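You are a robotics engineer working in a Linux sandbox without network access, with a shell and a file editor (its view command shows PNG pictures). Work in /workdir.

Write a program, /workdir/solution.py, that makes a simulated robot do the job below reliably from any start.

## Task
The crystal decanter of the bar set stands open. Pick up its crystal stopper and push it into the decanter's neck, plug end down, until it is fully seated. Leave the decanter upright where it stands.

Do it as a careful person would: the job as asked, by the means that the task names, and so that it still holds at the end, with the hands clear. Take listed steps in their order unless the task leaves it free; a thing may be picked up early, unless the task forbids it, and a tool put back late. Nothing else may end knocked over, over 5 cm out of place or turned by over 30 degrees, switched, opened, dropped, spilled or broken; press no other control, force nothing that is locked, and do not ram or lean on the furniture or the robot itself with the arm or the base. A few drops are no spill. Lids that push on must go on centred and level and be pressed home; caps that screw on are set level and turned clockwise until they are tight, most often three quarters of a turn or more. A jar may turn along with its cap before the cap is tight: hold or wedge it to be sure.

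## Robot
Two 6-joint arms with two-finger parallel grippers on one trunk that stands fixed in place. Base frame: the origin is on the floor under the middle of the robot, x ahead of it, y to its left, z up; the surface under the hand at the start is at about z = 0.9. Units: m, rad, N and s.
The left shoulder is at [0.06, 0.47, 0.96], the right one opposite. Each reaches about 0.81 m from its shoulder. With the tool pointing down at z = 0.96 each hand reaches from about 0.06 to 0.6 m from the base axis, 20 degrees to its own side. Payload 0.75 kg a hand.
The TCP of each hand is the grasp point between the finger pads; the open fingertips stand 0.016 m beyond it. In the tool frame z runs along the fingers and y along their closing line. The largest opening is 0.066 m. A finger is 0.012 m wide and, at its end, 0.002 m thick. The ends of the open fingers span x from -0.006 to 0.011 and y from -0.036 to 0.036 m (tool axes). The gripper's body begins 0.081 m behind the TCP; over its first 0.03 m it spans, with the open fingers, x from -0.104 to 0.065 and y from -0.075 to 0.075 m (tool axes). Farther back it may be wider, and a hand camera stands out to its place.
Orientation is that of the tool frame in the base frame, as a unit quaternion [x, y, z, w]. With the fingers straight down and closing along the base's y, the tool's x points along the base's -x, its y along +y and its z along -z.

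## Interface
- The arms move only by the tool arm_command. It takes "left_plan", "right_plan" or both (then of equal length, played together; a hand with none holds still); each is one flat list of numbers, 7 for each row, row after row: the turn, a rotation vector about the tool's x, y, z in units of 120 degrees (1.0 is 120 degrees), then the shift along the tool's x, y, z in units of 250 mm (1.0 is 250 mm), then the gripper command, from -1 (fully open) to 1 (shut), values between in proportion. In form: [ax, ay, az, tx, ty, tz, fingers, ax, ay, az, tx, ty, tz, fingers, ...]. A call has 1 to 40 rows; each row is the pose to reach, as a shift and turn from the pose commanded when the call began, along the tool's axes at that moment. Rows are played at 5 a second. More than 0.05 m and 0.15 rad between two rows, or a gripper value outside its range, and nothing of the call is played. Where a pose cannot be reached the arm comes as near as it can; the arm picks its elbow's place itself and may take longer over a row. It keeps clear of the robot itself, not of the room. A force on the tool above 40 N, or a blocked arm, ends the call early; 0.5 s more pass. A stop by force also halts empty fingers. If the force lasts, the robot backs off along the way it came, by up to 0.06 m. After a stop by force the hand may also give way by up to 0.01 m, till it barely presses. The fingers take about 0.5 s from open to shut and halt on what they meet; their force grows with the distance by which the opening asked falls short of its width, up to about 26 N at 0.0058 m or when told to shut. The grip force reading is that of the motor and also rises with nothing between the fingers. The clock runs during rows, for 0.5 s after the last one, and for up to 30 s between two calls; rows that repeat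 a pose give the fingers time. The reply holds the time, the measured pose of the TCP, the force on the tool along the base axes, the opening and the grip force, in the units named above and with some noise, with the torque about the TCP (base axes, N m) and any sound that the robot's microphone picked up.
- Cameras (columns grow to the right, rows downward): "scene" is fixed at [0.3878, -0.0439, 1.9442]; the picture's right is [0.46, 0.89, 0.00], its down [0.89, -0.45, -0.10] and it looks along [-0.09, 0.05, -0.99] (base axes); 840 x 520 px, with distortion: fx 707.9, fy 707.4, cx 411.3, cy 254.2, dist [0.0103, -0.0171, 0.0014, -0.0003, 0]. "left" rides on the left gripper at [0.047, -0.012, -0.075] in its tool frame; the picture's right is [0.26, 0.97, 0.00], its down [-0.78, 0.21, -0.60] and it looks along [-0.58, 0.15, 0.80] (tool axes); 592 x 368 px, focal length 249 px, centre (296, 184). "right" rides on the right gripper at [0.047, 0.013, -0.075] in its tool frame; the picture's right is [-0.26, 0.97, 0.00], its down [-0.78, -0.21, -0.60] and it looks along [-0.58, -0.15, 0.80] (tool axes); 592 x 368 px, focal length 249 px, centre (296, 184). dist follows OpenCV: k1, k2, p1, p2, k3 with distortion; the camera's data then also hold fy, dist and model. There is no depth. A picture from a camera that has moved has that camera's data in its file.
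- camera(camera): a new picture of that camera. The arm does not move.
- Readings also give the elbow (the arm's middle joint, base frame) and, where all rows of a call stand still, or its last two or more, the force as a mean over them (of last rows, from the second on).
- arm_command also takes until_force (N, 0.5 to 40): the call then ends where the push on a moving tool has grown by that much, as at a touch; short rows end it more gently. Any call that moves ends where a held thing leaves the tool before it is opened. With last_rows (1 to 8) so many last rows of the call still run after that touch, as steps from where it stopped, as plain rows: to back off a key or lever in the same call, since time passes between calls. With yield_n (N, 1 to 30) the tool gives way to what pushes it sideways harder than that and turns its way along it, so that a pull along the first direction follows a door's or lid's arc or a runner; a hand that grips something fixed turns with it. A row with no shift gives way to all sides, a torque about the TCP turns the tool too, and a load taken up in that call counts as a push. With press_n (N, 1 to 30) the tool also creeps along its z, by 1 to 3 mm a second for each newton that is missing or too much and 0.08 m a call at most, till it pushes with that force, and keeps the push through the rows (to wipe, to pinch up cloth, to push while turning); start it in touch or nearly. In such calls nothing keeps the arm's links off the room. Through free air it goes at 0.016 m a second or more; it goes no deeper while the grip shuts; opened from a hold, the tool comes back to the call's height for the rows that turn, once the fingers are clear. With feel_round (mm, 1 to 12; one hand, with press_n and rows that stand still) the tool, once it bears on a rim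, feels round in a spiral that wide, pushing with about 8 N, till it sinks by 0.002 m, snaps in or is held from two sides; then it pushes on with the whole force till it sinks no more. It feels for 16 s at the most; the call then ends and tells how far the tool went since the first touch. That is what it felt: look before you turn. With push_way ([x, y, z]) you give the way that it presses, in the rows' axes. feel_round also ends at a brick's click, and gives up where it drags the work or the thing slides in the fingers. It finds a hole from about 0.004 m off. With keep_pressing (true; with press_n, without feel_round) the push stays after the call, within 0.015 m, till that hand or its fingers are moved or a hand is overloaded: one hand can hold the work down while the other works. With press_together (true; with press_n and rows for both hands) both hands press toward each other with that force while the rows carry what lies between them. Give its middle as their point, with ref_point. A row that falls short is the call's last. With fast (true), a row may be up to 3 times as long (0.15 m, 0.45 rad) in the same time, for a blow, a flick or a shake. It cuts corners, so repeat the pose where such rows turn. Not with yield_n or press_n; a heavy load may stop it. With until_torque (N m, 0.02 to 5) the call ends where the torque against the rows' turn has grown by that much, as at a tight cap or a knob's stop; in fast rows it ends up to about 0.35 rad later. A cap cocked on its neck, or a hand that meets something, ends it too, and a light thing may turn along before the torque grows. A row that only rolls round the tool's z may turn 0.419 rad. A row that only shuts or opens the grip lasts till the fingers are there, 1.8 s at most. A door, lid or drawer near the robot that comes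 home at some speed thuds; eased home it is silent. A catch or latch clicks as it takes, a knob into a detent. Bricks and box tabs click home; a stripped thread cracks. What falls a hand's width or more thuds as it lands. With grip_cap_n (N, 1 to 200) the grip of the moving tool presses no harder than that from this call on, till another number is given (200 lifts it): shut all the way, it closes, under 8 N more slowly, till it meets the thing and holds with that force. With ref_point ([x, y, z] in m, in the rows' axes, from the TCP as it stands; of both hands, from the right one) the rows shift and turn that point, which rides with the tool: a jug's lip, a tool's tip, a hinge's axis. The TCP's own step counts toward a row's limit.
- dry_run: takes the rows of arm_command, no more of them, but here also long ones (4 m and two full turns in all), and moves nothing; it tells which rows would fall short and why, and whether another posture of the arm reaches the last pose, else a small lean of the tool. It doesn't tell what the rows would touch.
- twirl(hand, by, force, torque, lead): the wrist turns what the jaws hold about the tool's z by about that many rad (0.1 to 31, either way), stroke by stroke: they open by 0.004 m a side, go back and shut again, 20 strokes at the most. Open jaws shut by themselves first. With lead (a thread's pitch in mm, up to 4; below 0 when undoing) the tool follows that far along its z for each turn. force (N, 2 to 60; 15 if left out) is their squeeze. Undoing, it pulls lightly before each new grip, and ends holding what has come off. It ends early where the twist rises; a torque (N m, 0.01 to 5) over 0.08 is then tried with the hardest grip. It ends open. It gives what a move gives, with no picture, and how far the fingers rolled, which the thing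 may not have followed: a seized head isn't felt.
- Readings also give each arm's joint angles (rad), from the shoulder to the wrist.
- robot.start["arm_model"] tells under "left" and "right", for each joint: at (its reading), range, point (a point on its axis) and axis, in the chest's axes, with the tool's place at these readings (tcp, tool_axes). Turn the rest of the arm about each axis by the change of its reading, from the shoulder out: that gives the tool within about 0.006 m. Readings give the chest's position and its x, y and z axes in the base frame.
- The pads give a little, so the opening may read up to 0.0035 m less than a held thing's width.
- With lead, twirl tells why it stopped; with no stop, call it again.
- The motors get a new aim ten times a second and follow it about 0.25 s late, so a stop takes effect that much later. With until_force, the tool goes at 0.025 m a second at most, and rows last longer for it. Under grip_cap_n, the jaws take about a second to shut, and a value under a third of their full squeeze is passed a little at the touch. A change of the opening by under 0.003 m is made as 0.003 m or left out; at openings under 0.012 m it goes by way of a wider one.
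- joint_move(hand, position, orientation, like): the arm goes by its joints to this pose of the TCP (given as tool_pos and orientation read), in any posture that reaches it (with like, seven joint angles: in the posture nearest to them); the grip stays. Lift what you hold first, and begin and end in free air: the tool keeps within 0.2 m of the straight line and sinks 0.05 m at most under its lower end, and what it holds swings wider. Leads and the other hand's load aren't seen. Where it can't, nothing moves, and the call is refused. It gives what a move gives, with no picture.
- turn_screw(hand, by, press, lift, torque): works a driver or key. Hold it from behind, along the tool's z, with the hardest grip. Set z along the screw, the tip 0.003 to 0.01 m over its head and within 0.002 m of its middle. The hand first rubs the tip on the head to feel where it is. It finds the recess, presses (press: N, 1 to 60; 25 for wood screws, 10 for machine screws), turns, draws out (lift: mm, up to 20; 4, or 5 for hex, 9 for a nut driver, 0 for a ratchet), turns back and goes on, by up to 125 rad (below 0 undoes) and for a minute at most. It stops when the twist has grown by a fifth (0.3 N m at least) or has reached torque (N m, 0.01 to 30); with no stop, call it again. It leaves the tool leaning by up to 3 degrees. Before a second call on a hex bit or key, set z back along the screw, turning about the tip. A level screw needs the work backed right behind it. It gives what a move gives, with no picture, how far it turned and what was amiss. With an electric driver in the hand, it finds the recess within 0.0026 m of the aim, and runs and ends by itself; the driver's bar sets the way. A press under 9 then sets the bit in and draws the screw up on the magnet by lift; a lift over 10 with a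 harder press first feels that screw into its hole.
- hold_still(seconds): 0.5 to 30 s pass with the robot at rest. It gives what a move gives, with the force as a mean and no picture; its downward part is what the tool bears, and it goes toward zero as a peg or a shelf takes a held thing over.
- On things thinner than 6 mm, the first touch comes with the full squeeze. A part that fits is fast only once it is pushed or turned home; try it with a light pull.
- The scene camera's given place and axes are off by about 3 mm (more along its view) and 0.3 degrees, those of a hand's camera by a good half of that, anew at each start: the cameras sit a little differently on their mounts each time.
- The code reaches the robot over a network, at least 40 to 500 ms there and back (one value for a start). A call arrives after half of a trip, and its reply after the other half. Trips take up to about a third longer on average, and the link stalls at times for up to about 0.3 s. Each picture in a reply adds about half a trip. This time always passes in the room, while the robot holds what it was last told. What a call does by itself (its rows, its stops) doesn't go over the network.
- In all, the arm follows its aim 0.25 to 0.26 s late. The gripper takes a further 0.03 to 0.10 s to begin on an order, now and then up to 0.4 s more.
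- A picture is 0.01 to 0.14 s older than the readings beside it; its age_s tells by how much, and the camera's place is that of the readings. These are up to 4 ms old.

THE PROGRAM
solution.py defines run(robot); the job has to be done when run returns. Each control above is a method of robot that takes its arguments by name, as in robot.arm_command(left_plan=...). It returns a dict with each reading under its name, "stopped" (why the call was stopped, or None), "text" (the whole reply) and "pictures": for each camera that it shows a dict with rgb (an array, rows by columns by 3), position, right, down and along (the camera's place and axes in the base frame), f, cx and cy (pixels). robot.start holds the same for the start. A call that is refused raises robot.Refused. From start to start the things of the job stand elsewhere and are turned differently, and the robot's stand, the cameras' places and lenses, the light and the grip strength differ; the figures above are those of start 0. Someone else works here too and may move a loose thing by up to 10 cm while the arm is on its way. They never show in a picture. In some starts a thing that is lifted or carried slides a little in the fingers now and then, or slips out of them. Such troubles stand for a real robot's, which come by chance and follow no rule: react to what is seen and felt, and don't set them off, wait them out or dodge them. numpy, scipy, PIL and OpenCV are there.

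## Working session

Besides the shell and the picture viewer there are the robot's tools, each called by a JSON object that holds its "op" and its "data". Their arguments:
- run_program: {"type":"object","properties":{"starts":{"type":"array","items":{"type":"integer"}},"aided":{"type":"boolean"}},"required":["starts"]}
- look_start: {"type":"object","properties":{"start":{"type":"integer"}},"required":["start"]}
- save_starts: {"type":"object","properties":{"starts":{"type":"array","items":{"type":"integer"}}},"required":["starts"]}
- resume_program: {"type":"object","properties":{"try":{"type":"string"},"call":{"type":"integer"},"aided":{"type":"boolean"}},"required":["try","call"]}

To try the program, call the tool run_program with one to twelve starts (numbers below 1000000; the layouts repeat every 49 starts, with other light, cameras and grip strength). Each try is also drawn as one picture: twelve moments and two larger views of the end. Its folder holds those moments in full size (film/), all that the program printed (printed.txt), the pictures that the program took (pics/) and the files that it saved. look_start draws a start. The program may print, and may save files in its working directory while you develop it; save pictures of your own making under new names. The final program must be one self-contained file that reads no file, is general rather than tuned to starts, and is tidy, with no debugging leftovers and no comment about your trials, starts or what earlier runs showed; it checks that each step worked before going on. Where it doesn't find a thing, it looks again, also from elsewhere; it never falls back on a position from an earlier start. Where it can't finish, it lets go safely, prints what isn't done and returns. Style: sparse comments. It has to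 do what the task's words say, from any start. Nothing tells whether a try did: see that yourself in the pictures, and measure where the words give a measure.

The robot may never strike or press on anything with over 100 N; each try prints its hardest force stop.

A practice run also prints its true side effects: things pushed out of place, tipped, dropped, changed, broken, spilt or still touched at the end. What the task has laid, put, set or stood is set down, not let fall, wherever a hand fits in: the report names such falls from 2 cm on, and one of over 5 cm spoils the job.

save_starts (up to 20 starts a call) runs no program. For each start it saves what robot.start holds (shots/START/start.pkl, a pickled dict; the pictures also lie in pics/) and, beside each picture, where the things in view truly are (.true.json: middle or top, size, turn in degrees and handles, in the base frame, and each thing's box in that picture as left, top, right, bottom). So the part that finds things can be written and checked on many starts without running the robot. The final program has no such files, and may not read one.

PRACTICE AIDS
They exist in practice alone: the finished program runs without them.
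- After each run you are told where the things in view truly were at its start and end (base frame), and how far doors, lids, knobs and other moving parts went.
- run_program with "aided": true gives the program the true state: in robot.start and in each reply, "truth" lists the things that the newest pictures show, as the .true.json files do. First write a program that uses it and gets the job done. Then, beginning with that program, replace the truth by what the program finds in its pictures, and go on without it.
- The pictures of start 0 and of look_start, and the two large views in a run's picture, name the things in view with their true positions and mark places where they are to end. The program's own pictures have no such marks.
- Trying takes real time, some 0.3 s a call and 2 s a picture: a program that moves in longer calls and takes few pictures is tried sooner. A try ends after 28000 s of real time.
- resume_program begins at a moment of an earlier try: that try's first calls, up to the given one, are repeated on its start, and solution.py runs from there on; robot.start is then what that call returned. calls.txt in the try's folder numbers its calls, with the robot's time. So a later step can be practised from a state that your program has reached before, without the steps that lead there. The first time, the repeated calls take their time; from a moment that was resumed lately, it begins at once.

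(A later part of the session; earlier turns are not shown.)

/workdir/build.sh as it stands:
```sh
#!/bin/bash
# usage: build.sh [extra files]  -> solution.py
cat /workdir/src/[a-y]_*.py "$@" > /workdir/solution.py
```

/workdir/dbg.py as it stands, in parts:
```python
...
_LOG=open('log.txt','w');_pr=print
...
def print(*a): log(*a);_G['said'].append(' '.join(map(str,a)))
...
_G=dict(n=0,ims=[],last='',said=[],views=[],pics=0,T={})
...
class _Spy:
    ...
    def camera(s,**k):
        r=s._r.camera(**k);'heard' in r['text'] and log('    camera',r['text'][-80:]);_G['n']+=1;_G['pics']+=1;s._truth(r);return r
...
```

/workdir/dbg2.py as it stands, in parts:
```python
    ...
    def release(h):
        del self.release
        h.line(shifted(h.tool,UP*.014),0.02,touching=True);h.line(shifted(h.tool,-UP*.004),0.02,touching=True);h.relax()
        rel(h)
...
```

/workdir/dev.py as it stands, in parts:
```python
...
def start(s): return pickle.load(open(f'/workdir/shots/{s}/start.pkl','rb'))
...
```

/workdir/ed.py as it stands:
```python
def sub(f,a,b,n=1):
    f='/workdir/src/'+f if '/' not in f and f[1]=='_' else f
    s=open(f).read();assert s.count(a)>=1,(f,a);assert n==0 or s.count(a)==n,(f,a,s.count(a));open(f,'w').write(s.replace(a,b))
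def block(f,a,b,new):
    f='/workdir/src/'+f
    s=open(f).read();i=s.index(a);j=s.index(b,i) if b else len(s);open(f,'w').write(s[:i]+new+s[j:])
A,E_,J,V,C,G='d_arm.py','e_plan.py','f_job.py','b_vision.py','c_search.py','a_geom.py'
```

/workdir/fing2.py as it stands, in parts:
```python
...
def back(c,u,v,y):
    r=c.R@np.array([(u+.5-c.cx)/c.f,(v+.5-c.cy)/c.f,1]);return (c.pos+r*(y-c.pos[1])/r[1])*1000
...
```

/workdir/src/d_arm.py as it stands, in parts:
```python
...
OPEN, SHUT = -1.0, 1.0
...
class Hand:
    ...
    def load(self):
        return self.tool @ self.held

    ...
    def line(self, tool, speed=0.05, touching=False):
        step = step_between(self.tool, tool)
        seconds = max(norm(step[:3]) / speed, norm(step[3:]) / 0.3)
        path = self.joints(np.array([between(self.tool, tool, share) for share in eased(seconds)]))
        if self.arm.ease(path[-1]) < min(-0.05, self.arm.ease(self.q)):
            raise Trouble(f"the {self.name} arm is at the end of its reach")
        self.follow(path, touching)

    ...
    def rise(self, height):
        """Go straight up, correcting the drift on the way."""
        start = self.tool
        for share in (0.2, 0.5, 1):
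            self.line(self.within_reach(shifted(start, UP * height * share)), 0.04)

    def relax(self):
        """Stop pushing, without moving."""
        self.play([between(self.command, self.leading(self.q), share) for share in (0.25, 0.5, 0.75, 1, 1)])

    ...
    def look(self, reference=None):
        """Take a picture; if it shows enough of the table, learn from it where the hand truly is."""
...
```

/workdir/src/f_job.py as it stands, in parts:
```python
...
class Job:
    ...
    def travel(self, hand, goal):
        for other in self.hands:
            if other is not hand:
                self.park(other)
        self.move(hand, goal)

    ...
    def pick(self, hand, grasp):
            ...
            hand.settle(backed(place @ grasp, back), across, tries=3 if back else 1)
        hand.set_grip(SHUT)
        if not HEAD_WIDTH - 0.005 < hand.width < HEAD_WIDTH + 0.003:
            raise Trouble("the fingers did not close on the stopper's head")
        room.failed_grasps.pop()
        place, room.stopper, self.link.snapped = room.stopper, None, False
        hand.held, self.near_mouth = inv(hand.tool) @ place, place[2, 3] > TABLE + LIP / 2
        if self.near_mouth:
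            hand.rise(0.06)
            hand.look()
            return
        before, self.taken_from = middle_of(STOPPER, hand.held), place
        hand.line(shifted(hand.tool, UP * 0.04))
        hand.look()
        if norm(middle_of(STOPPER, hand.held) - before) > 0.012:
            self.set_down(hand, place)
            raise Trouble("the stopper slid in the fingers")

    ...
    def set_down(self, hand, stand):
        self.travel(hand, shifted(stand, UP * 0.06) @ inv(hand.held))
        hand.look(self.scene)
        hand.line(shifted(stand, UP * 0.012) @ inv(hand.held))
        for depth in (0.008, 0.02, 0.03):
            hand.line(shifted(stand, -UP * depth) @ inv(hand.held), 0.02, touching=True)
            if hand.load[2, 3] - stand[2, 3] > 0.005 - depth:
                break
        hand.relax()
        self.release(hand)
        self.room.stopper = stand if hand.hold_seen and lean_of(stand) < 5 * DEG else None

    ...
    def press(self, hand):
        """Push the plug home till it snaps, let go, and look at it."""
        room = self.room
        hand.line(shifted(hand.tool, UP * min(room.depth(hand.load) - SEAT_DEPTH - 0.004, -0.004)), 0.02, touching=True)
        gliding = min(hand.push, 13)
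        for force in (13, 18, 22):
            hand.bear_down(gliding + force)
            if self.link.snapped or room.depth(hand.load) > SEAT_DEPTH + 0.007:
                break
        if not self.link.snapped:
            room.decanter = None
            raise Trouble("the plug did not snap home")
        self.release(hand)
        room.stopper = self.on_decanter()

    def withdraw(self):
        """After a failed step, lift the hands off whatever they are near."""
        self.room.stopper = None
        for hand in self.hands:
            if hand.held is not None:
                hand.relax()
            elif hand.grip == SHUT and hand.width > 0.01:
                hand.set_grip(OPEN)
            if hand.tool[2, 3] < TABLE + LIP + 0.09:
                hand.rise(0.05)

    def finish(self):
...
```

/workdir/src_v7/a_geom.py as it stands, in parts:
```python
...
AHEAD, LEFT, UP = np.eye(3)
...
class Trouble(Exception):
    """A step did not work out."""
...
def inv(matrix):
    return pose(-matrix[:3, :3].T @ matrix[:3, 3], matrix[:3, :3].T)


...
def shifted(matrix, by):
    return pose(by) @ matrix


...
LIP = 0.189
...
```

```bash
cd /workdir && cp -r src src_v8 && cat > /tmp/e.py <<'EOF'
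from ed import *
sub(J,'''        self.travel(hand, shifted(stand, UP * 0.06) @ inv(hand.held))
        hand.look(self.scene)
''','''        over = shifted(stand, UP * 0.06) @ inv(hand.held)
        if self.room.decanter is None:
            self.travel(hand, shifted(over, UP * (LIP - 0.02)))
            hand.line(over, 0.08)
        else:
            self.travel(hand, over)
        hand.look(self.scene)
''')
sub(J,'''        if not self.link.snapped:
            room.decanter = None
            raise Trouble("the plug did not snap home")
        self.release(hand)
''','''        # A plug that has shot past its seat snaps into it on the way back.
        deepest = hand.tool
        for height in np.arange(0.003, 0.016, 0.003):
            if not self.link.snapped:
                hand.line(shifted(deepest, UP * height), 0.01, touching=True)
                hand.relax() if self.link.snapped else None
        if not self.link.snapped:
            room.decanter = None
            raise Trouble("the plug did not snap home")
        self.release(hand)
''')
sub(J,'''            if not self.link.snapped:
                hand.line(shifted(deepest, UP * height), 0.01, touching=True)
                hand.relax() if self.link.snapped else None
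''','''            if not self.link.snapped:
                hand.line(shifted(deepest, UP * height), 0.01, touching=True)
''')
sub(J,'''                hand.rise(0.05)
''','''                hand.rise(0.06)
''')
EOF
PYTHONPATH=. python /tmp/e.py && ./build.sh dbg.py && cat dbg2.py dbg3.py dbg4.py
```

```text
_press=Job.press
def _forced(self,hand):
    if _G.get('forced'): return _press(self,hand)
    _G['forced']=1
    mode=int(abs(self.room.decanter[0,3])*1e4)%2
    _G['said'].append('FORCED%d'%mode)
    if mode:
        hand.set_grip(OPEN);hand.grip=SHUT;hand.grip=OPEN
        raise Trouble('forced drop')
    rel=self.release
    def release(h):
        del self.release
        h.line(shifted(h.tool,UP*.014),0.02,touching=True);h.line(shifted(h.tool,-UP*.004),0.02,touching=True);h.relax()
        rel(h)
    self.release=release
    return _press(self,hand)
Job.press=_forced


_pick,_insert,_unc=Job.pick,Job.insert,uncovered
def _mode(self):
    return _G.setdefault('mode',int(abs(self.room.decanter[0,3])*1e5)%4)
def _fp(self,hand,grasp):
    m=_mode(self)
    if m<2 and not _G.get('forced'):
        _G['forced']=1;a=self.room.decanter[1,3]*1e4
        self.room.stopper=shifted(self.room.stopper,np.array([np.cos(a),abs(np.sin(a)),0])*(0.022,0.06)[m]);_G['said'].append('FORCED%d'%m)
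    return _pick(self,hand,grasp)
def _fi(self,hand):
    if _mode(self)==3 and not _G.get('forced'):
        _G['forced']=1;a=self.room.decanter[1,3]*1e4
        self.room.decanter=shifted(self.room.decanter,np.array([np.cos(a),np.sin(a),0])*0.018);_G['said'].append('FORCED3')
    return _insert(self,hand)
def uncovered(*a):
    j=_G['job'];u=_unc(*a);log('  uncovered %.3f'%u)
    if _mode(j)==2 and j.holder and not _G.get('forced'):
        _G['forced']=1;_G['said'].append('FORCED2');return 1
    return u
Job.pick,Job.insert=_fp,_fi


_set=Hand.settle
def _fset(self,tool,*a,**k):
    _set(self,tool,*a,**k)
    if sys._getframe(1).f_code.co_name=='line_up':
        _G['lu']=_G.get('lu',0)+1
        if _G['lu']==2:
            _G['said'].append('FORCED');raise Trouble('forced at the lip')
Hand.settle=_fset
_stand=Plan.stand
def _fstand(self,hand):
    if _G.get('lu')==2 and not _G.get('forced'):
        _G['forced']=1;return _G['job'].taken_from
    return _stand(self,hand)
Plan.stand=_fstand
```

{"op": "run_program", "data": {"starts": [255,268], "aided": true}}

```text
start 255: the program ran to its end; ended at 83 s after 44 calls; force stops 0; side effects: none; picture: runs/044_start255/film.png
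truly, at the start (base frame, m): crystal decanter middle [0.378, -0.076, 0.994], turned 175.0 degrees; felt buffing block middle [0.625, 0.415, 0.916], turned -15.0 degrees; sticky notes middle [0.585, 0.305, 0.905], turned -108.0 degrees; crystal stopper middle [0.43, 0.1, 0.932], turned -90.0 degrees
truly, at the end (base frame, m): crystal decanter middle [0.378, -0.076, 0.994], turned 175.0 degrees; crystal stopper middle [0.378, -0.076, 1.099], turned -149.0 degrees
truly, parts that move: tablet lid turns from 0 (shut) to 126 (open) degrees: 126.5 at the start, 126.5 to 126.5 on the way, 126.5 at the end
sur; picL; insL; v; preL; on_; The stopper is seated. | ([0.378, -0.076, 1.099], 0)

start 268: the program ran to its end; ended at 87 s after 46 calls; force stops 0; side effects: none; picture: runs/044_start268/film.png
truly, at the start (base frame, m): crystal decanter middle [0.472, -0.02, 0.994], turned 15.0 degrees; crystal stopper middle [0.43, 0.15, 0.932], turned -90.0 degrees; sticky notes middle [0.585, 0.355, 0.905], turned -108.0 degrees
truly, at the end (base frame, m): crystal decanter middle [0.472, -0.02, 0.994], turned 15.0 degrees; sticky notes middle [0.585, 0.355, 0.905], turned -108.0 degrees
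truly, parts that move: tablet lid turns from 0 (shut) to 126 (open) degrees: 126.5 at the start, 126.5 to 126.5 on the way, 126.5 at the end
sur; picL; insL; v; preL; on_; The stopper is seated. | ([0.472, -0.02, 1.099], 0)
```

```bash
cd /workdir && for s in 255 268; do echo == $s; d=$(ls -d runs/044*start$s); grep -n -A14 "== press" $d/log.txt | cut -c1-150 | head -20; done
```

```text
== 255
54:== press t 58.6 call 31 left
55-    call 32 t 60.2 [0.3726, -0.0862, 1.1268] [9.7, -18.1, 10.9] 0.0605 elbow 0.935 follow<line<press 
56-    call 33 t 64.2 [0.3708, -0.0833, 1.1251] [-5.4, 10.8, -9.7] 0.0605 elbow 1.098 bear_down<press<g heard: snap | stopped in row 16 (left hand): t
57-    call 34 t 66.0 [0.371, -0.0832, 1.1251] [-0.9, 0.9, -0.8] 0.0659 elbow 1.098 set_grip<release<press 
58-    call 35 t 67.4 [0.3716, -0.0835, 1.1316] [-10.2, 17.0, -8.7] 0.0659 elbow 1.063 follow<line<rise 
59-    call 36 t 68.9 [0.3712, -0.0831, 1.148] [-10.6, 19.0, -10.4] 0.0659 elbow 0.998 follow<line<rise 
60-    call 37 t 70.5 [0.3718, -0.0825, 1.1703] [-10.9, 20.1, -12.2] 0.0659 elbow 0.89 follow<line<rise 
61-    call 38 t 72.2 [0.3597, -0.0637, 1.1821] [11.7, -20.0, 8.7] 0.0659 elbow 0.974 follow<line<release 
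62-== on_decanter t 72.2 call 38
63-    call 39 t 74.6 [0.3264, -0.0006, 1.1567] [0.7, -2.5, 6.7] 0.0659 elbow 1.302 follow<move<travel 
64-    TRUE sto [0.378, -0.076, 1.099] y-149.0 t0 dec [0.378, -0.076, 0.994] y175.0 t0
65-  look left NOT PLACED [0. 0. 0. 0. 0. 0.]
66-    call 41 t 76.8 [0.3166, 0.0188, 1.175] [8.4, -13.2, 4.7] 0.0659 elbow 1.309 follow<move<travel 
67-  look left NOT PLACED [0. 0. 0. 0. 0. 0.]
68-  on_decanter 0.28 gl 1.00 depth 21.5 lean 0.7 [ 369.1  -72.2 1067.7    0.7   -0.2   31. ]
== 268
52:== press t 62.5 call 33 left
53-    call 34 t 64.3 [0.4659, -0.0239, 1.1174] [19.6, -22.2, 7.2] 0.0604 elbow 1.114 follow<line<press 
54-    call 35 t 68.2 [0.4635, -0.0213, 1.1157] [-6.7, 9.4, -6.8] 0.0604 elbow 1.236 bear_down<press<g heard: snap | stopped in row 16 (left hand): th
55-    call 36 t 70.0 [0.4635, -0.0211, 1.1158] [-2.9, 2.9, -2.5] 0.066 elbow 1.234 set_grip<release<press 
56-    call 37 t 71.4 [0.4632, -0.0207, 1.1261] [-9.3, 10.5, -8.1] 0.066 elbow 1.197 follow<line<rise 
57-    call 38 t 72.8 [0.464, -0.0205, 1.1361] [-10.7, 13.0, -8.8] 0.066 elbow 1.166 follow<line<rise 
58-    call 39 t 74.6 [0.4631, -0.0206, 1.1609] [-14.3, 17.8, -10.9] 0.066 elbow 1.068 follow<line<rise 
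59-    call 40 t 76.4 [0.4484, -0.0025, 1.1704] [10.3, -14.3, 4.1] 0.066 elbow 1.166 follow<line<release 
60-== on_decanter t 76.4 call 40
61-    call 41 t 79.1 [0.4055, 0.0508, 1.154] [-11.2, 14.7, -11.5] 0.066 elbow 1.267 follow<move<travel 
62-    TRUE sto [0.472, -0.02, 1.099] y-140.0 t0 dec [0.472, -0.02, 0.994] y15.0 t0
63-  look left NOT PLACED [0. 0. 0. 0. 0. 0.]
64-    call 43 t 81.1 [0.3938, 0.0667, 1.1734] [11.1, -15.2, 7.6] 0.066 elbow 1.272 follow<move<travel 
65-  look left NOT PLACED [0. 0. 0. 0. 0. 0.]
66-  on_decanter 0.38 gl 1.00 depth 21.2 lean 0.8 [ 475.8  -18.2 1067.9   -0.7    0.5   40.4]
```

```bash
cd /workdir && ls shots | head -5 && python - <<'EOF'
import pickle,glob
s=pickle.load(open(glob.glob('shots/*/start.pkl')[0],'rb'))
open('dbg5.py','w').write('''

_AM=%r
def run(robot):
    s=_Spy(robot);start=dict(robot.start);start.setdefault('arm_model',_AM)
    start['pictures']={n:robot.camera(camera=n)['pictures'][n] for n in ('left','right')}
    s.start=start;job=Job(s);hand=min(job.hands,key=lambda h:h.width);hand.grip=SHUT
    def press():
        deepest=hand.tool
        for height in np.arange(0.003, 0.016, 0.003):
            if not job.link.snapped:
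                hand.line(shifted(deepest, UP * height), 0.01, touching=True)
        job.release(hand)
    press()
    s.camera(camera=hand.name);s.camera(camera='scene')
    _pr(job.link.snapped,_G.get('sto'));_LOG.close();_pr(open('log.txt').read()[:1800])
''' % (s['arm_model'],))
EOF
./build.sh dbg.py dbg5.py; sed -n 30,36p runs/043_start255/calls.txt | cut -c1-150;  sed -n 68,73p runs/043_start268/calls.txt | cut -c1-150
```

```text
0
1
10
11
12
30 57.7 s arm_command
31 61.8 s arm_command
32 64.8 s arm_command
33 68.9 s arm_command
34 70.5 s arm_command
35 72.0 s arm_command
36 73.6 s arm_command
68 128.8 s arm_command
69 132.5 s arm_command
70 136.3 s arm_command
71 137.9 s arm_command
72 139.3 s arm_command
73 140.9 s arm_command
```

{"op": "resume_program", "data": {"try": "043_start255", "call": 33, "aided": true}}

```text
start 255: the program ran to its end; ended at 80 s after 10 calls; force stops 0; side effects: none; picture: runs/045_start255/film.png
truly, at the start (base frame, m): crystal decanter middle [0.378, -0.076, 0.994], turned 175.0 degrees; felt buffing block middle [0.625, 0.415, 0.916], turned -15.0 degrees; sticky notes middle [0.585, 0.305, 0.905], turned -108.0 degrees; crystal stopper middle [0.43, 0.1, 0.932], turned -90.0 degrees
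truly, at the end (base frame, m): crystal decanter middle [0.378, -0.076, 0.994], turned 175.0 degrees; crystal stopper middle [0.378, -0.076, 1.099], turned -150.0 degrees; leather coaster middle [0.681, -0.117, 0.911], turned -90.0 degrees; cut glass tumbler middle [0.722, 0.051, 0.947], turned -82.0 degrees; stoneware mug middle [0.682, 0.193, 0.955], turned -90.0 degrees
truly, parts that move: tablet lid turns from 0 (shut) to 126 (open) degrees: 126.5 at the start, 126.5 to 126.5 on the way, 126.5 at the end
True ([0.378, -0.076, 1.099], 0)
    call 1 t 70.8 [0.365, -0.0781, 1.1138] [-2.1, 4.8, -6.5] 0.0605 elbow 1.452 follow<line<press heard: snap
    call 2 t 72.6 [0.3655, -0.078, 1.1154] [1.0, -0.5, -2.2] 0.0659 elbow 1.45 set_grip<release<press 
    call 3 t 74.0 [0.3655, -0.0787, 1.1218] [-2.0, 3.1, -7.9] 0.0659 elbow 1.422 follow<line<rise 
    call 4 t 75.7 [0.366, -0.0797, 1.1326] [2.0, 0.2, -8.5] 0.0659 elbow 1.388 follow<line<rise 
    call 5 t 77.5 [0.3657, -0.0784, 1.1578] [0.1, -0.3, -8.6] 0.0659 elbow 1.323 follow<line<rise 
    call 6 t 79.4 [0.3516, -0.0538, 1.1711] [9.4, -16.5, 5.7] 0.0659 elbow 1.433 follow<line<release 
    TRUE sto [0.378, -0.076, 1.099] y-150.0 t0 dec [0.378, -0.076, 0.994] y175.0 t0
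```

{"op": "resume_program", "data": {"try": "043_start268", "call": 70, "aided": true}}

```text
start 268: the program ran to its end; ended at 148 s after 11 calls; force stops 0; side effects: none; picture: runs/046_start268/film.png
truly, at the start (base frame, m): crystal decanter middle [0.472, -0.02, 0.994], turned 15.0 degrees; crystal stopper middle [0.43, 0.15, 0.932], turned -90.0 degrees; sticky notes middle [0.585, 0.355, 0.905], turned -108.0 degrees
truly, at the end (base frame, m): crystal decanter middle [0.472, -0.021, 0.994], turned 14.0 degrees; crystal stopper middle [0.472, -0.021, 1.099], turned -41.0 degrees; leather coaster middle [0.681, -0.067, 0.911], turned -90.0 degrees; cut glass tumbler middle [0.722, 0.101, 0.947], turned -82.0 degrees; stoneware mug middle [0.682, 0.243, 0.955], turned -90.0 degrees; leather bar mat middle [0.785, -0.171, 0.908], turned -90.0 degrees; sticky notes middle [0.585, 0.355, 0.905], turned -108.0 degrees
truly, parts that move: tablet lid turns from 0 (shut) to 126 (open) degrees: 126.5 at the start, 126.5 to 126.5 on the way, 126.5 at the end
True ([0.472, -0.021, 1.099], 0)
    call 1 t 138.0 [0.4675, -0.0232, 1.1062] [-5.6, -5.1, -10.4] 0.0604 elbow 1.388 follow<line<press 
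    call 2 t 139.6 [0.4694, -0.023, 1.1108] [3.6, 3.0, -1.4] 0.0604 elbow 1.381 follow<line<press heard: snap
    call 3 t 141.3 [0.4693, -0.0225, 1.1125] [-0.4, -0.7, -3.7] 0.066 elbow 1.377 set_grip<release<press 
    call 4 t 142.8 [0.4691, -0.0225, 1.119] [-3.1, -2.6, -7.9] 0.066 elbow 1.353 follow<line<rise 
    call 5 t 144.3 [0.4691, -0.0227, 1.1341] [-2.8, -3.1, -8.1] 0.066 elbow 1.304 follow<line<rise 
    call 6 t 145.9 [0.4711, -0.0232, 1.1577] [-12.3, -13.2, -9.0] 0.066 elbow 1.223 follow<line<rise 
    call 7 t 147.8 [0.4553, -0.0407, 1.1724] [12.8, 15.6, 5.0] 0.066 elbow 1.286 follow<line<release 
    TRUE sto [0.472, -0.021, 1.099] y-41.0 t0 dec [0.472, -0.021, 0.994] y14.0 t0
```

```bash
cd /workdir && ls start0 start0/pics; python - <<'EOF'
import json,glob
for f in glob.glob('shots/0/pics/*scene*.true.json'):
    d=json.load(open(f));print(json.dumps(d)[:1500])
EOF
```

```text
start0:
pics

start0/pics:
000_left.json
000_left.png
000_right.json
000_right.png
000_scene.json
000_scene.png
{"time_s": 0.0, "things": [{"name": "crystal decanter", "centre": [0.434, -0.122, 0.994], "size": [0.088, 0.088, 0.189], "yaw": 69.0, "tilt": 0, "foot_top_z": [0.9, 1.089], "box": [336, 341, 413, 422]}, {"name": "felt buffing block", "centre": [0.575, 0.415, 0.916], "size": [0.062, 0.044, 0.032], "yaw": -15.0, "tilt": 0, "foot_top_z": [0.9, 0.932], "box": [728, 268, 776, 316]}, {"name": "crystal stopper", "centre": [0.38, 0.1, 0.932], "size": [0.061, 0.061, 0.064], "yaw": -90.0, "tilt": 0, "foot_top_z": [0.9, 0.963], "box": [473, 242, 529, 297]}, {"name": "sticky notes", "centre": [0.535, 0.305, 0.905], "size": [0.076, 0.076, 0.01], "yaw": -108.0, "tilt": 0, "foot_top_z": [0.9, 0.91], "box": [639, 272, 702, 332]}, {"name": "cut glass tumbler", "centre": [0.628, -0.324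, 0.958], "size": [0.082, 0.08, 0.094], "yaw": -69.0, "tilt": 0, "foot_top_z": [0.911, 1.005]}, {"name": "granite tooling slab", "centre": [0.605, 0.625, 0.92], "size": [0.28, 0.21, 0.04], "yaw": -90.0, "tilt": 0, "foot_top_z": [0.9, 0.94], "box": [764, 184, 845, 353]}, {"name": "leather coaster", "centre": [0.63, -0.117, 0.911], "size": [0.114, 0.114, 0.006], "yaw": -90.0, "tilt": 0, "foot_top_z": [0.908, 0.914], "box": [396, 447, 495, 523]}]}
```

View /workdir/runs/044_start255/film.png

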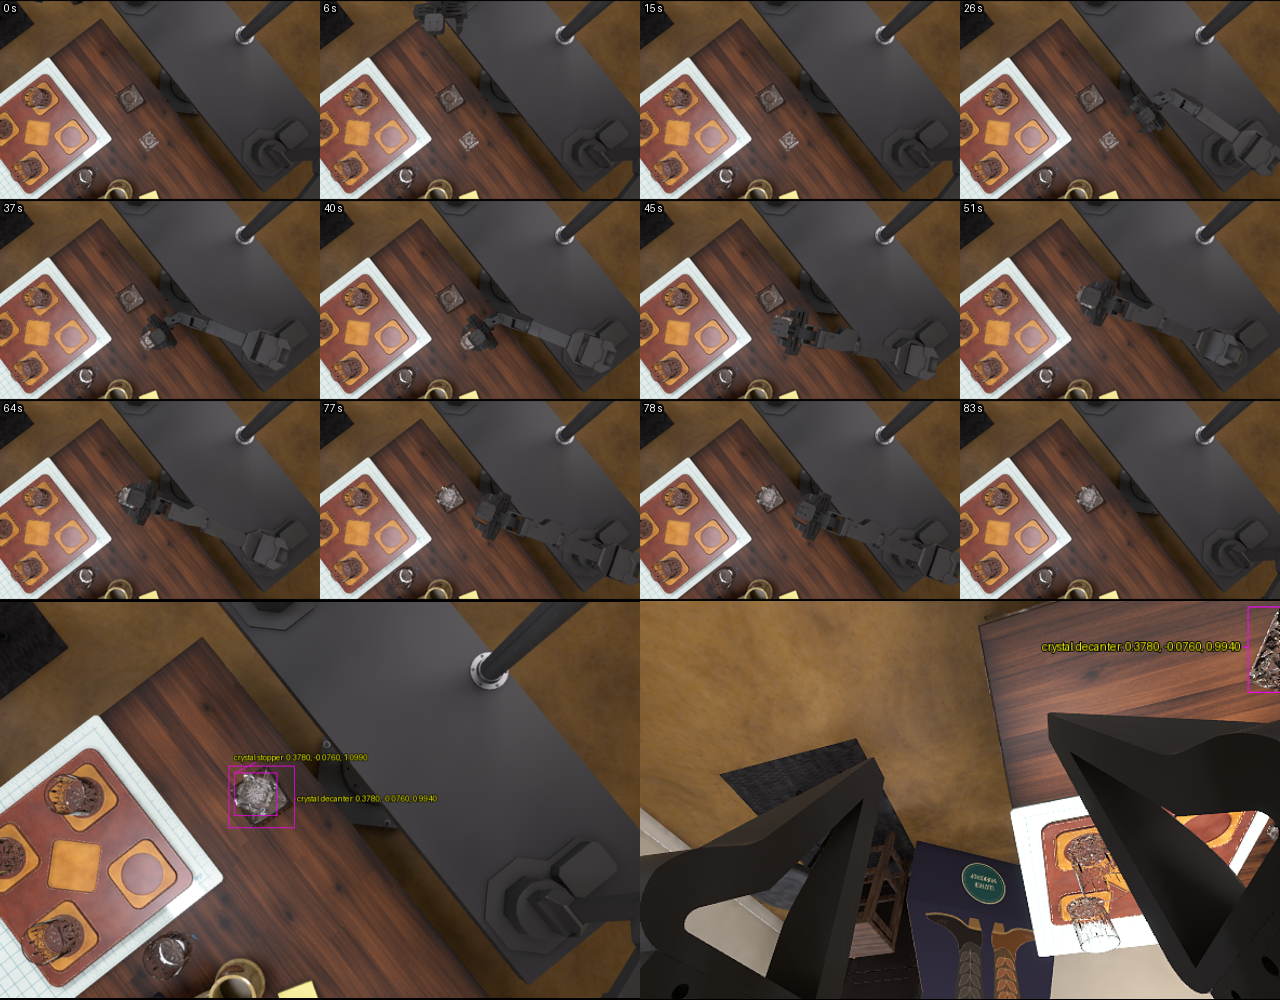

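```bash
cd /workdir && cat > dbg6.py <<'EOF'


_press=Job.press
def _forced(self,hand):
    if _G.get('forced'): return _press(self,hand)
    _G['forced']=1;_G['said'].append('FORCED')
    self.room.decanter=None
    raise Trouble('forced no snap')
Job.press=_forced
EOF
./build.sh dbg.py dbg6.py
```

```text
(no output)
```

{"op": "run_program", "data": {"starts": [255,268,3,12,30,41,72,88], "aided": true}}

```text
start 255: the program ran to its end; ended at 177 s after 90 calls; force stops 0; side effects: none; picture: runs/047_start255/film.png
truly, at the start (base frame, m): crystal decanter middle [0.378, -0.076, 0.994], turned 175.0 degrees; felt buffing block middle [0.625, 0.415, 0.916], turned -15.0 degrees; sticky notes middle [0.585, 0.305, 0.905], turned -108.0 degrees; crystal stopper middle [0.43, 0.1, 0.932], turned -90.0 degrees
truly, at the end (base frame, m): crystal decanter middle [0.378, -0.076, 0.994], turned 175.0 degrees; crystal stopper middle [0.378, -0.076, 1.099], turned -60.0 degrees; sticky notes middle [0.585, 0.305, 0.905], turned -108.0 degrees
truly, parts that move: tablet lid turns from 0 (shut) to 126 (open) degrees: 126.5 at the start, 126.5 to 126.5 on the way, 126.5 at the end
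sur; picL; insL; v; FORCED; Trouble: forced no snap.; setL; sur; on_; picL; insL; v; preL; on_; The stopper is seated. | ([0.378, -0.076, 1.099], 0)

start 268: the program ran to its end; ended at 260 s after 124 calls; force stops 0; side effects: none; picture: runs/047_start268/film.png
truly, at the start (base frame, m): crystal decanter middle [0.472, -0.02, 0.994], turned 15.0 degrees; crystal stopper middle [0.43, 0.15, 0.932], turned -90.0 degrees; sticky notes middle [0.585, 0.355, 0.905], turned -108.0 degrees
truly, at the end (base frame, m): crystal decanter middle [0.472, -0.02, 0.994], turned 15.0 degrees; sticky notes middle [0.585, 0.355, 0.905], turned -108.0 degrees
truly, parts that move: tablet lid turns from 0 (shut) to 126 (open) degrees: 126.5 at the start, 126.5 to 126.5 on the way, 126.5 at the end
sur; picL; insL; Trouble: the stopper slipped out of the fingers.; sur; picL; insL; v; FORCED; Trouble: forced no snap.; setL; sur; on_; picL; insL; v; preL; on_; The stopper is seated. | ([0.472, -0.02, 1.099], 0)

start 3: the program ran to its end; ended at 735 s after 377 calls; force stops 0; side effects: none; picture: runs/047_start3/film.png
truly, at the start (base frame, m): crystal decanter middle [0.503, 0.041, 0.994], turned 45.0 degrees; crystal stopper middle [0.48, 0.2, 0.932], turned -90.0 degrees
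truly, at the end (base frame, m): crystal decanter middle [0.502, 0.041, 0.994], turned 45.0 degrees
truly, parts that move: tablet lid turns from 0 (shut) to 126 (open) degrees: 126.5 at the start, 126.5 to 126.5 on the way, 126.5 at the end
sur; picL; insL; Trouble: the stopper has turned in the fingers.; setL; picL; insL; Trouble: the stopper has turned in the fingers.; setL; picL; insL; v; FORCED; Trouble: forced no snap.; setL; sur; on_; picL; insL; Trouble: the stopper has turned in the fingers.; setL; picL; insL; Trouble: the stopper has turned in the fingers.; setL; picL; insL; Trouble: the stopper has turned in the fingers.; setL; picL; insL; Trouble: the stopper has turned in the fingers.; setL; picL; insL; Trouble: the stopper has turned in the fingers.; setL; picL; insL; v; v; preL; pop; on_; picL; pop; insL; v; v; v; preL; on_; The stopper is seated. | ([0.502, 0.041, 1.099], 0)

start 12: the program ran to its end; ended at 261 s after 120 calls; force stops 0; side effects: none; picture: runs/047_start12/film.png
truly, at the start (base frame, m): crystal decanter middle [0.422, -0.058, 0.994], turned 88.0 degrees; crystal stopper middle [0.43, 0.15, 0.932], turned -90.0 degrees
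truly, at the end (base frame, m): crystal decanter middle [0.422, -0.058, 0.994], turned 88.0 degrees; crystal stopper middle [0.422, -0.058, 1.099], turned -15.0 degrees; sticky notes middle [0.585, 0.355, 0.905], turned -108.0 degrees
truly, parts that move: tablet lid turns from 0 (shut) to 126 (open) degrees: 126.5 at the start, 126.5 to 126.5 on the way, 126.5 at the end
sur; picL; setL; picR; insR; v; FORCED; Trouble: forced no snap.; setR; sur; on_; picR; insR; v; preR; on_; The stopper is seated. | ([0.422, -0.058, 1.099], 0)

start 30: the program ran to its end; ended at 201 s after 111 calls; force stops 0; side effects: none; picture: runs/047_start30/film.png
truly, at the start (base frame, m): crystal decanter middle [0.439, -0.092, 0.994], turned -42.0 degrees; crystal stopper middle [0.48, 0.2, 0.932], turned -90.0 degrees; sticky notes middle [0.635, 0.405, 0.905], turned -108.0 degrees; felt buffing block middle [0.675, 0.515, 0.916], turned -15.0 degrees
truly, at the end (base frame, m): crystal decanter middle [0.439, -0.092, 0.994], turned -42.0 degrees; crystal stopper middle [0.439, -0.092, 1.099], turned -150.0 degrees
truly, parts that move: tablet lid turns from 0 (shut) to 126 (open) degrees: 126.5 at the start, 126.5 to 126.5 on the way, 126.5 at the end
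sur; picL; setL; picR; insR; v; FORCED; Trouble: forced no snap.; setR; sur; on_; picR; insR; v; preR; on_; The stopper is seated. | ([0.439, -0.092, 1.099], 0)

start 41: the program ran to its end; ended at 439 s after 201 calls; force stops 0; side effects: none; picture: runs/047_start41/film.png
truly, at the start (base frame, m): crystal decanter middle [0.462, -0.022, 0.994], turned -8.0 degrees; crystal stopper middle [0.43, 0.1, 0.932], turned -90.0 degrees
truly, at the end (base frame, m): crystal decanter middle [0.462, -0.022, 0.994], turned -8.0 degrees
truly, parts that move: tablet lid turns from 0 (shut) to 126 (open) degrees: 126.5 at the start, 126.5 to 126.5 on the way, 126.5 at the end
sur; picL; insL; v; FORCED; Trouble: forced no snap.; setL; sur; on_; picR; Trouble: the stopper is not where it was.; sur; on_; picR; Trouble: the stopper is not where it was.; sur; on_; picR; Trouble: the stopper is not where it was.; sur; on_; picR; Trouble: the stopper is not where it was.; sur; on_; picR; Trouble: the stopper is not where it was.; sur; on_; picR; Trouble: the stopper is not where it was.; sur; on_; picR; Trouble: the stopper is not where it was.; sur; on_; picR; Trouble: the stopper is not where it was.; sur; on_; picR; Trouble: the stopper is not where it was.; sur; on_; picR; Trouble: the stopper is not where it was.; sur; on_; picR; Trouble: the stopper is not where it was.; sur; on_; picR; Trouble: the stopper is not where it was.; sur; on_; picR; Trouble: the stopper is not where it was.; Not done: the stopper is not seated in the decanter. | ([0.432, 0.096, 0.932], 0)

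start 72: the program ran to its end; ended at 907 s after 402 calls; force stops 0; side effects: none; picture: runs/047_start72/film.png
truly, at the start (base frame, m): crystal decanter middle [0.472, -0.02, 0.994], turned 15.0 degrees; crystal stopper middle [0.43, 0.15, 0.932], turned -90.0 degrees; sticky notes middle [0.585, 0.355, 0.905], turned -108.0 degrees; stoneware mug middle [0.682, 0.243, 0.955], turned -90.0 degrees
truly, at the end (base frame, m): crystal decanter middle [0.472, -0.02, 0.994], turned 15.0 degrees; sticky notes middle [0.585, 0.355, 0.905], turned -108.0 degrees; felt buffing block middle [0.625, 0.465, 0.916], turned -15.0 degrees
truly, parts that move: tablet lid turns from 0 (shut) to 126 (open) degrees: 126.5 at the start, 126.5 to 126.5 on the way, 126.5 at the end; find key slides from 0 (shut) to 2 (open) mm: -0 at the start, -0 to -0 on the way, -0 at the end; copy key slides from 0 (shut) to 2 (open) mm: -0 at the start, -0 to -0 on the way, -0 at the end; bright key slides from 0 (shut) to 2 (open) mm: -0 at the start, -0 to -0 on the way, -0 at the end; paste key slides from 0 (shut) to 2 (open) mm: -0 at the start, -0 to -0 on the way, -0 at the end; dim key slides from 0 (shut) to 2 (open) mm: -0 at the start, -0 to -0 on the way, -0 at the end; back key slides from 0 (shut) to 2 (open) mm: -0 at the start, -0 to -0 on the way, -0 at the end; escape key slides from 0 (shut) to 2 (open) mm: -0 at the start, -0 to -0 on the way, -0 at the end
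sur; picL; insL; Trouble: the stopper slipped out of the fingers.; sur; picL; setL; picR; insR; Trouble: the stopper slipped out of the fingers.; sur; picL; setL; sur; picL; setL; picR; insR; Trouble: the stopper slipped out of the fingers.; sur; picL; setL; sur; picL; setL; Trouble: the stopper slid in the fingers.; sur; picL; setL; picR; insR; v; v; v; v; v; FORCED; Trouble: forced no snap.; setR; sur; on_; picR; setR; Trouble: the stopper slid in the fingers.; sur; picR; insR; v; preR; on_; The stopper is seated. | ([0.472, -0.02, 1.099], 0)

start 88: the program ran to its end; ended at 193 s after 96 calls; force stops 0; side effects: none; picture: runs/047_start88/film.png
truly, at the start (base frame, m): crystal decanter middle [0.346, 0.053, 0.994], turned 119.0 degrees; crystal stopper middle [0.43, 0.2, 0.932], turned -90.0 degrees
truly, at the end (base frame, m): crystal decanter middle [0.346, 0.053, 0.994], turned 119.0 degrees; sticky notes middle [0.585, 0.405, 0.905], turned -108.0 degrees; crystal stopper middle [0.346, 0.053, 1.099], turned -55.0 degrees
truly, parts that move: tablet lid turns from 0 (shut) to 126 (open) degrees: 126.5 at the start, 126.5 to 126.5 on the way, 126.5 at the end
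sur; picL; insL; v; FORCED; Trouble: forced no snap.; setL; sur; on_; picL; insL; v; preL; on_; The stopper is seated. | ([0.346, 0.053, 1.099], 0)
```

```bash
cd /workdir && grep -v "tile\|    call" runs/047_start41/log.txt | sed -n '28,100p' | cut -c1-190
```

```text
  fit insert D 0.36 [464.4 -28.1 900.8] d [ 0.  -0.5  0.8  0.   0.   0. ]
    TRUE sto [0.461, -0.021, 1.15] y-50.0 t2 dec [0.462, -0.022, 0.994] y-8.0 t0
  look left - [0. 0. 0. 0. 0. 0.] held 0.36 d [ 0.3 -0.2 -0.2] [-0.5 -0.7  0.2] at [ 464.4  -28.  1119.4]
  fit line_up D 0.36 [464.4 -28.1 900.8] d [-0.   0.1  0.   0.   0.   0. ]
  fit line_up D 0.00 [464.4 -28.1 900.8] d [0. 0. 0. 0. 0. 0.]
  settle 3 [ 2.5 -0.1  2.8 -0.1  0.2  0.3]
    TRUE sto [0.462, -0.022, 1.129] y-50.0 t1 dec [0.462, -0.022, 0.994] y-8.0 t0
  look left - [0. 0. 0. 0. 0. 0.] held 0.32 d [ 0.1 -0.1 -0.2] [-0.3 -0.2 -0.2] at [ 464.9  -28.6 1098.2]
  fit line_up D 0.35 [464.5 -28.7 900.7] d [ 0.2 -0.6 -0.2  0.   0.   0. ]
  fit line_up D 0.22 [464.7 -28.9 900.7] d [ 0.2 -0.2  0.   0.   0.   0. ]
  settle 0 [-2.   0.2 -1.6 -0.4 -0.   0.1]
Trouble: forced no snap.
== set_down t 79.3 call 34 left (array([432.1,  93.5, 900. ]), 0)
    TRUE sto [0.428, 0.096, 0.995] y-92.0 t6 dec [0.462, -0.022, 0.994] y-8.0 t0
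  look left placed [-0.2  0.2  0.   0.   0.   0. ] held 0.34 d [ 1.5 -0.4  0.7] [ 0.4 -4.5  1.1] at [430.7  86.5 962.9]
== survey t 104.7 call 45
    TRUE dec [0.462, -0.022, 0.994] y-8.0 t0
  search 1.8s [('0.33', [463.0, -26.0], 0), ('0.21', [697.0, 36.0], 0), ('0.21', [490.0, -29.0], 0), ('0.16', [439.0, -25.0], 0)]
    TRUE sto [0.432, 0.096, 0.932] y-90.0 t0 dec [0.462, -0.022, 0.994] y-8.0 t0
  look right placed [-0.3  1.  -0.1  0.   0.  -0. ]
  identify D [ 463.1  -26.5 1004. ] ['0.26'] [ 464.2  -27.5 1004. ] 0
== on_decanter t 118.4 call 49
  look right NOT PLACED [0. 0. 0. 0. 0. 0.]
  look right NOT PLACED [0. 0. 0. 0. 0. 0.]
  on_decanter 0.32 gl 1.00 depth 28.6 lean 0.8 [ 466.1  -30.8 1060.4    0.6    0.6   55.2]
== pick t 125.5 call 53 right (array([ 0. ,  0. , 48.7]), 130)
  look right NOT PLACED [0. 0. 0. 0. 0. 0.]
  fit pick S 0.19 [ 462.9  -29.6 1054.4] d [-3.2  1.1 -6.  -0.   0.  -5.3]
Trouble: the stopper is not where it was.
== survey t 129.9 call 57
    TRUE dec [0.462, -0.022, 0.994] y-8.0 t0
  search 1.8s [('0.33', [463.0, -26.0], 0), ('0.21', [697.0, 36.0], 0), ('0.21', [490.0, -29.0], 0), ('0.17', [467.0, 4.0], 0)]
    TRUE sto [0.432, 0.096, 0.932] y-90.0 t0 dec [0.462, -0.022, 0.994] y-8.0 t0
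  look right placed [-0.5 -0.5  0.4 -0.  -0.1  0. ]
  identify D [ 463.4  -26.5 1004. ] ['0.26'] [ 464.5  -27.5 1004. ] 0
== on_decanter t 143.8 call 61
  look right NOT PLACED [0. 0. 0. 0. 0. 0.]
  look right NOT PLACED [0. 0. 0. 0. 0. 0.]
  on_decanter 0.32 gl 1.00 depth 29.1 lean 1.0 [ 465.4  -29.8 1059.9    0.9    0.6   54.8]
== pick t 150.7 call 65 right (array([ 0. ,  0. , 48.7]), 130)
  look right NOT PLACED [0. 0. 0. 0. 0. 0.]
  fit pick S 0.19 [ 460.1  -30.4 1055.8] d [-5.3 -0.6 -4.1  0.  -0.  -4.7]
Trouble: the stopper is not where it was.
== survey t 155.0 call 69
    TRUE dec [0.462, -0.022, 0.994] y-8.0 t0
  search 2.3s [('0.32', [463.0, -26.0], 0), ('0.22', [697.0, 36.0], 0), ('0.21', [490.0, -29.0], 0), ('0.17', [439.0, -25.0], 0)]
    TRUE sto [0.432, 0.096, 0.932] y-90.0 t0 dec [0.462, -0.022, 0.994] y-8.0 t0
  look right placed [ 0.  -0.   0.  -0.  -0.1 -0. ]
  identify D [ 462.8  -26.5 1004. ] ['0.27'] [ 464.   -27.4 1004. ] 0
== on_decanter t 168.9 call 73
  look right NOT PLACED [0. 0. 0. 0. 0. 0.]
  look right NOT PLACED [0. 0. 0. 0. 0. 0.]
  on_decanter 0.32 gl 1.00 depth 28.3 lean 0.7 [ 466.3  -30.5 1060.7    0.7    0.3   55.1]
== pick t 175.8 call 77 right (array([ 0. ,  0. , 48.7]), 130)
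  look right NOT PLACED [0. 0. 0. 0. 0. 0.]
  fit pick S 0.21 [ 462.8  -29.  1053.7] d [-3.5  1.5 -7.   0.  -0.  -5.3]
Trouble: the stopper is not where it was.
== survey t 180.2 call 81
    TRUE dec [0.462, -0.022, 0.994] y-8.0 t0
  search 1.8s [('0.33', [463.0, -26.0], 0), ('0.22', [697.0, 36.0], 0), ('0.21', [490.0, -29.0], 0), ('0.16', [439.0, -25.0], 0)]
    TRUE sto [0.432, 0.096, 0.932] y-90.0 t0 dec [0.462, -0.022, 0.994] y-8.0 t0
  look right placed [-0.4 -0.   0.2  0.  -0.  -0.1]
  identify D [ 463.1  -26.5 1004. ] ['0.27'] [ 464.   -27.5 1004. ] 0
== on_decanter t 194.1 call 85
  look right NOT PLACED [0. 0. 0. 0. 0. 0.]
  look right NOT PLACED [0. 0. 0. 0. 0. 0.]
  on_decanter 0.32 gl 1.00 depth 28.5 lean 0.8 [ 466.9  -31.6 1060.5    0.7    0.5   54.8]
== pick t 201.3 call 89 right (array([ 0. ,  0. , 48.7]), 130)
  look right NOT PLACED [0. 0. 0. 0. 0. 0.]
  fit pick S 0.18 [ 466.9  -32.4 1053.4] d [ 0.  -0.9 -7.1  0.   0.   2.4]
Trouble: the stopper is not where it was.
== survey t 205.7 call 93
    TRUE dec [0.462, -0.022, 0.994] y-8.0 t0
```

```bash
cd /workdir && grep -v "tile\|    call" runs/047_start3/log.txt | sed -n '1,75p' | cut -c1-190
```

```text
    TRUE sto [0.48, 0.2, 0.932] y-90.0 t0 dec [0.503, 0.041, 0.994] y45.0 t0
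== survey t None call 0
  search 1.7s [('0.40', [502.0, 36.0], 0), ('0.23', [715.0, -266.0], 0), ('0.17', [484.0, 18.0], 0), ('0.17', [479.0, 59.0], 0)]
  look left placed [-4.1 -5.4  2.8 -3.2  2.7  1. ]
  identify D [ 501.6   36.3 1004. ] ['0.35'] [ 501.9   36.1 1004. ] 0
  search 4.8s [('0.43', [479.0, 195.0], 0), ('0.42', [479.0, 195.0], 0), ('0.22', [493.0, 8.0], 180), ('0.22', [469.0, 36.0], 0)]
  look left placed [-0.8 -0.1 -0.4 -0.1  0.1 -0.1]
  identify S [478.6 194.8 948.7] ['0.41', '0.17', '0.23', '0.26', '0.17'] [478.8 194.5 948.7] 0
== pick t 19.8 call 6 left (array([ 0. ,  0. , 48.7]), 130)
  look left placed [-0.1  0.3 -0.3  0.1  0.  -0. ]
  fit pick S 0.44 [478.8 194.7 900. ] d [0.1 0.2 0.  0.  0.  0.4]
  settle 2 [ 2.9 -0.3  0.2 -0.3  0.5  0.5]
  look left placed [ 0.5  0.1  0.8  0.  -0.1  0. ]
  fit pick S 0.44 [479.  194.8 900. ] d [ 0.2  0.1  0.   0.   0.  -0.1]
  settle 2 [ 0.  -0.3 -0.4 -0.2  0.3  0. ]
  look left - [0. 0. 0. 0. 0. 0.]
  fit pick S 0.44 [479.  194.8 901.1] d [-0.  -0.   1.1  0.   0.   0.1]
  settle 1 [-0.4  0.2  0.4  0.  -0.1 -0. ]
    TRUE sto [0.481, 0.2, 0.964] y-90.0 t1 dec [0.503, 0.041, 0.994] y45.0 t0
  look left - [0. 0. 0. 0. 0. 0.] held 0.42 d [-0.8 -0.7  2.1] [ 0.2  0.6 -0.4] at [479.5 194.7 932.4]
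== insert t 44.6 call 20 left
    TRUE sto [0.48, 0.154, 1.149] y-127.0 t10 dec [0.503, 0.041, 0.994] y45.0 t0
  look left NOT PLACED [0. 0. 0. 0. 0. 0.] held 0.32 d [-0.2 -0.  -2. ] [ 0.5 -3.8  0.4] at [ 475.8  149.6 1120.2]
  fit insert D 0.37 [500.7  35.  901.5] d [-1.2 -1.1  1.5  0.   0.   0. ]
Trouble: the stopper has turned in the fingers.
    TRUE sto [0.478, 0.155, 1.212] y-128.0 t10 dec [0.503, 0.041, 0.994] y45.0 t0
== set_down t 65.8 call 31 left (array([460., 180., 900.]), 0)
    TRUE sto [0.463, 0.186, 0.993] y-164.0 t3 dec [0.503, 0.041, 0.994] y45.0 t0
  look left placed [-0.3  0.2 -1.2  0.1  0.1 -0.1] held 0.39 d [ 0.5 -0.4  1.6] [-0.3  3.4  0.3] at [461.9 182.5 961. ]
    TRUE sto [0.463, 0.184, 0.932] y-164.0 t0 dec [0.503, 0.041, 0.994] y45.0 t0
== pick t 89.1 call 42 left (array([ 0. ,  0. , 48.7]), 130)
  look left placed [-0.2  0.1  0.1 -0.   0.  -0.1]
  fit pick S 0.38 [461.6 178.5 900. ] d [ 1.6 -1.5  0.   0.   0.   0.7]
  settle 2 [ 0.6  0.2 -0.5 -0.   0.3  0.3]
  look left placed [ 0.2 -0.   0.4  0.  -0.1 -0. ]
  fit pick S 0.38 [461.8 178.2 900. ] d [ 0.2 -0.3  0.   0.   0.  -0.2]
  settle 1 [-1.8 -0.6 -0.3 -0.1 -0.2  0. ]
  look left - [0. 0. 0. 0. 0. 0.]
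  fit pick S 0.40 [461.8 178.6 900.5] d [-0.   0.4  0.5  0.   0.   0.1]
  settle 1 [ 0.3  0.2  0.7  0.1  0.  -0.1]
    TRUE sto [0.462, 0.183, 0.966] y-164.0 t1 dec [0.503, 0.041, 0.994] y45.0 t0
  look left - [0. 0. 0. 0. 0. 0.] held 0.39 d [-0.6  0.3  0.7] [0.2 0.2 0.5] at [460.6 177.6 932.9]
== insert t 110.8 call 55 left
    TRUE sto [0.479, 0.153, 1.151] y-127.0 t10 dec [0.503, 0.041, 0.994] y45.0 t0
  look left NOT PLACED [0. 0. 0. 0. 0. 0.] held 0.34 d [-0.5  0.7 -1.5] [ 0.5 -3.2 -0.7] at [ 475.1  149.6 1121.5]
  fit insert D 0.36 [500.7  36.8 900.6] d [-0.1  1.8 -0.9  0.   0.   0. ]
Trouble: the stopper has turned in the fingers.
    TRUE sto [0.477, 0.155, 1.215] y-126.0 t9 dec [0.503, 0.041, 0.994] y45.0 t0
== set_down t 126.2 call 63 left (array([460., 180., 900.]), 0)
    TRUE sto [0.464, 0.186, 0.993] y-164.0 t3 dec [0.503, 0.041, 0.994] y45.0 t0
  look left placed [ 0.3  0.  -0.7 -0.   0.1  0.2] held 0.39 d [ 0.7 -0.7  1.5] [-0.7  3.3  0.6] at [463.2 182.4 961.5]
    TRUE sto [0.462, 0.184, 0.932] y-164.0 t0 dec [0.503, 0.041, 0.994] y45.0 t0
== pick t 149.5 call 74 left (array([ 0. ,  0. , 48.7]), 130)
  look left placed [ 0.1  0.1  0.3 -0.  -0.   0. ]
  fit pick S 0.38 [461.  179.4 900. ] d [ 1.  -0.6  0.   0.   0.  -0. ]
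  settle 1 [-1.   0.1  0.2 -0.3  0.   0.3]
  look left placed [-0.1 -0.3  0.3 -0.   0.  -0.1]
  fit pick S 0.40 [461.1 179.  900. ] d [ 0.1 -0.5  0.   0.   0.   0.4]
  settle 1 [-0.2 -0.4  0.6  0.1  0.2 -0. ]
  look left - [0. 0. 0. 0. 0. 0.]
  fit pick S 0.41 [461.2 179.  900.1] d [ 0.   0.1  0.1  0.   0.  -0.2]
  settle 1 [ 0.1  0.6 -0.4 -0.2 -0.1 -0.3]
    TRUE sto [0.462, 0.184, 0.964] y-165.0 t1 dec [0.503, 0.041, 0.994] y45.0 t0
  look left - [0. 0. 0. 0. 0. 0.] held 0.39 d [-0.6  0.8  0.7] [0.3 0.1 0.5] at [460.5 178.5 932.2]
    TRUE sto [0.462, 0.184, 0.965] y-165.0 t1 dec [0.503, 0.041, 0.994] y45.0 t0
== insert t 169.6 call 86 left
    TRUE sto [0.479, 0.155, 1.15] y-127.0 t10 dec [0.503, 0.041, 0.994] y45.0 t0
  look left NOT PLACED [0. 0. 0. 0. 0. 0.] held 0.32 d [ 0.2  0.1 -0.9] [ 0.2 -0.8 -0.1] at [ 473.9  152.6 1119.1]
  fit insert D 0.35 [500.8  36.4 900.5] d [ 0.1 -0.4 -0.2  0.   0.   0. ]
    TRUE sto [0.503, 0.042, 1.149] y-134.0 t1 dec [0.503, 0.041, 0.994] y45.0 t0
  look left - [0. 0. 0. 0. 0. 0.] held 0.42 d [-0.  -0.3 -0.5] [-0.5  0.5  0.2] at [ 500.3   37.8 1118. ]
  fit line_up D 0.35 [500.8  36.  900.1] d [ 0.  -0.4 -0.4  0.   0.   0. ]
  fit line_up D 0.18 [500.5  35.6 900.1] d [-0.3 -0.4  0.   0.   0.   0. ]
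  settle 3 [ 0.4 -0.7  0.3  0.1  0.3 -0. ]
    TRUE sto [0.503, 0.041, 1.132] y-134.0 t1 dec [0.503, 0.041, 0.994] y45.0 t0
```

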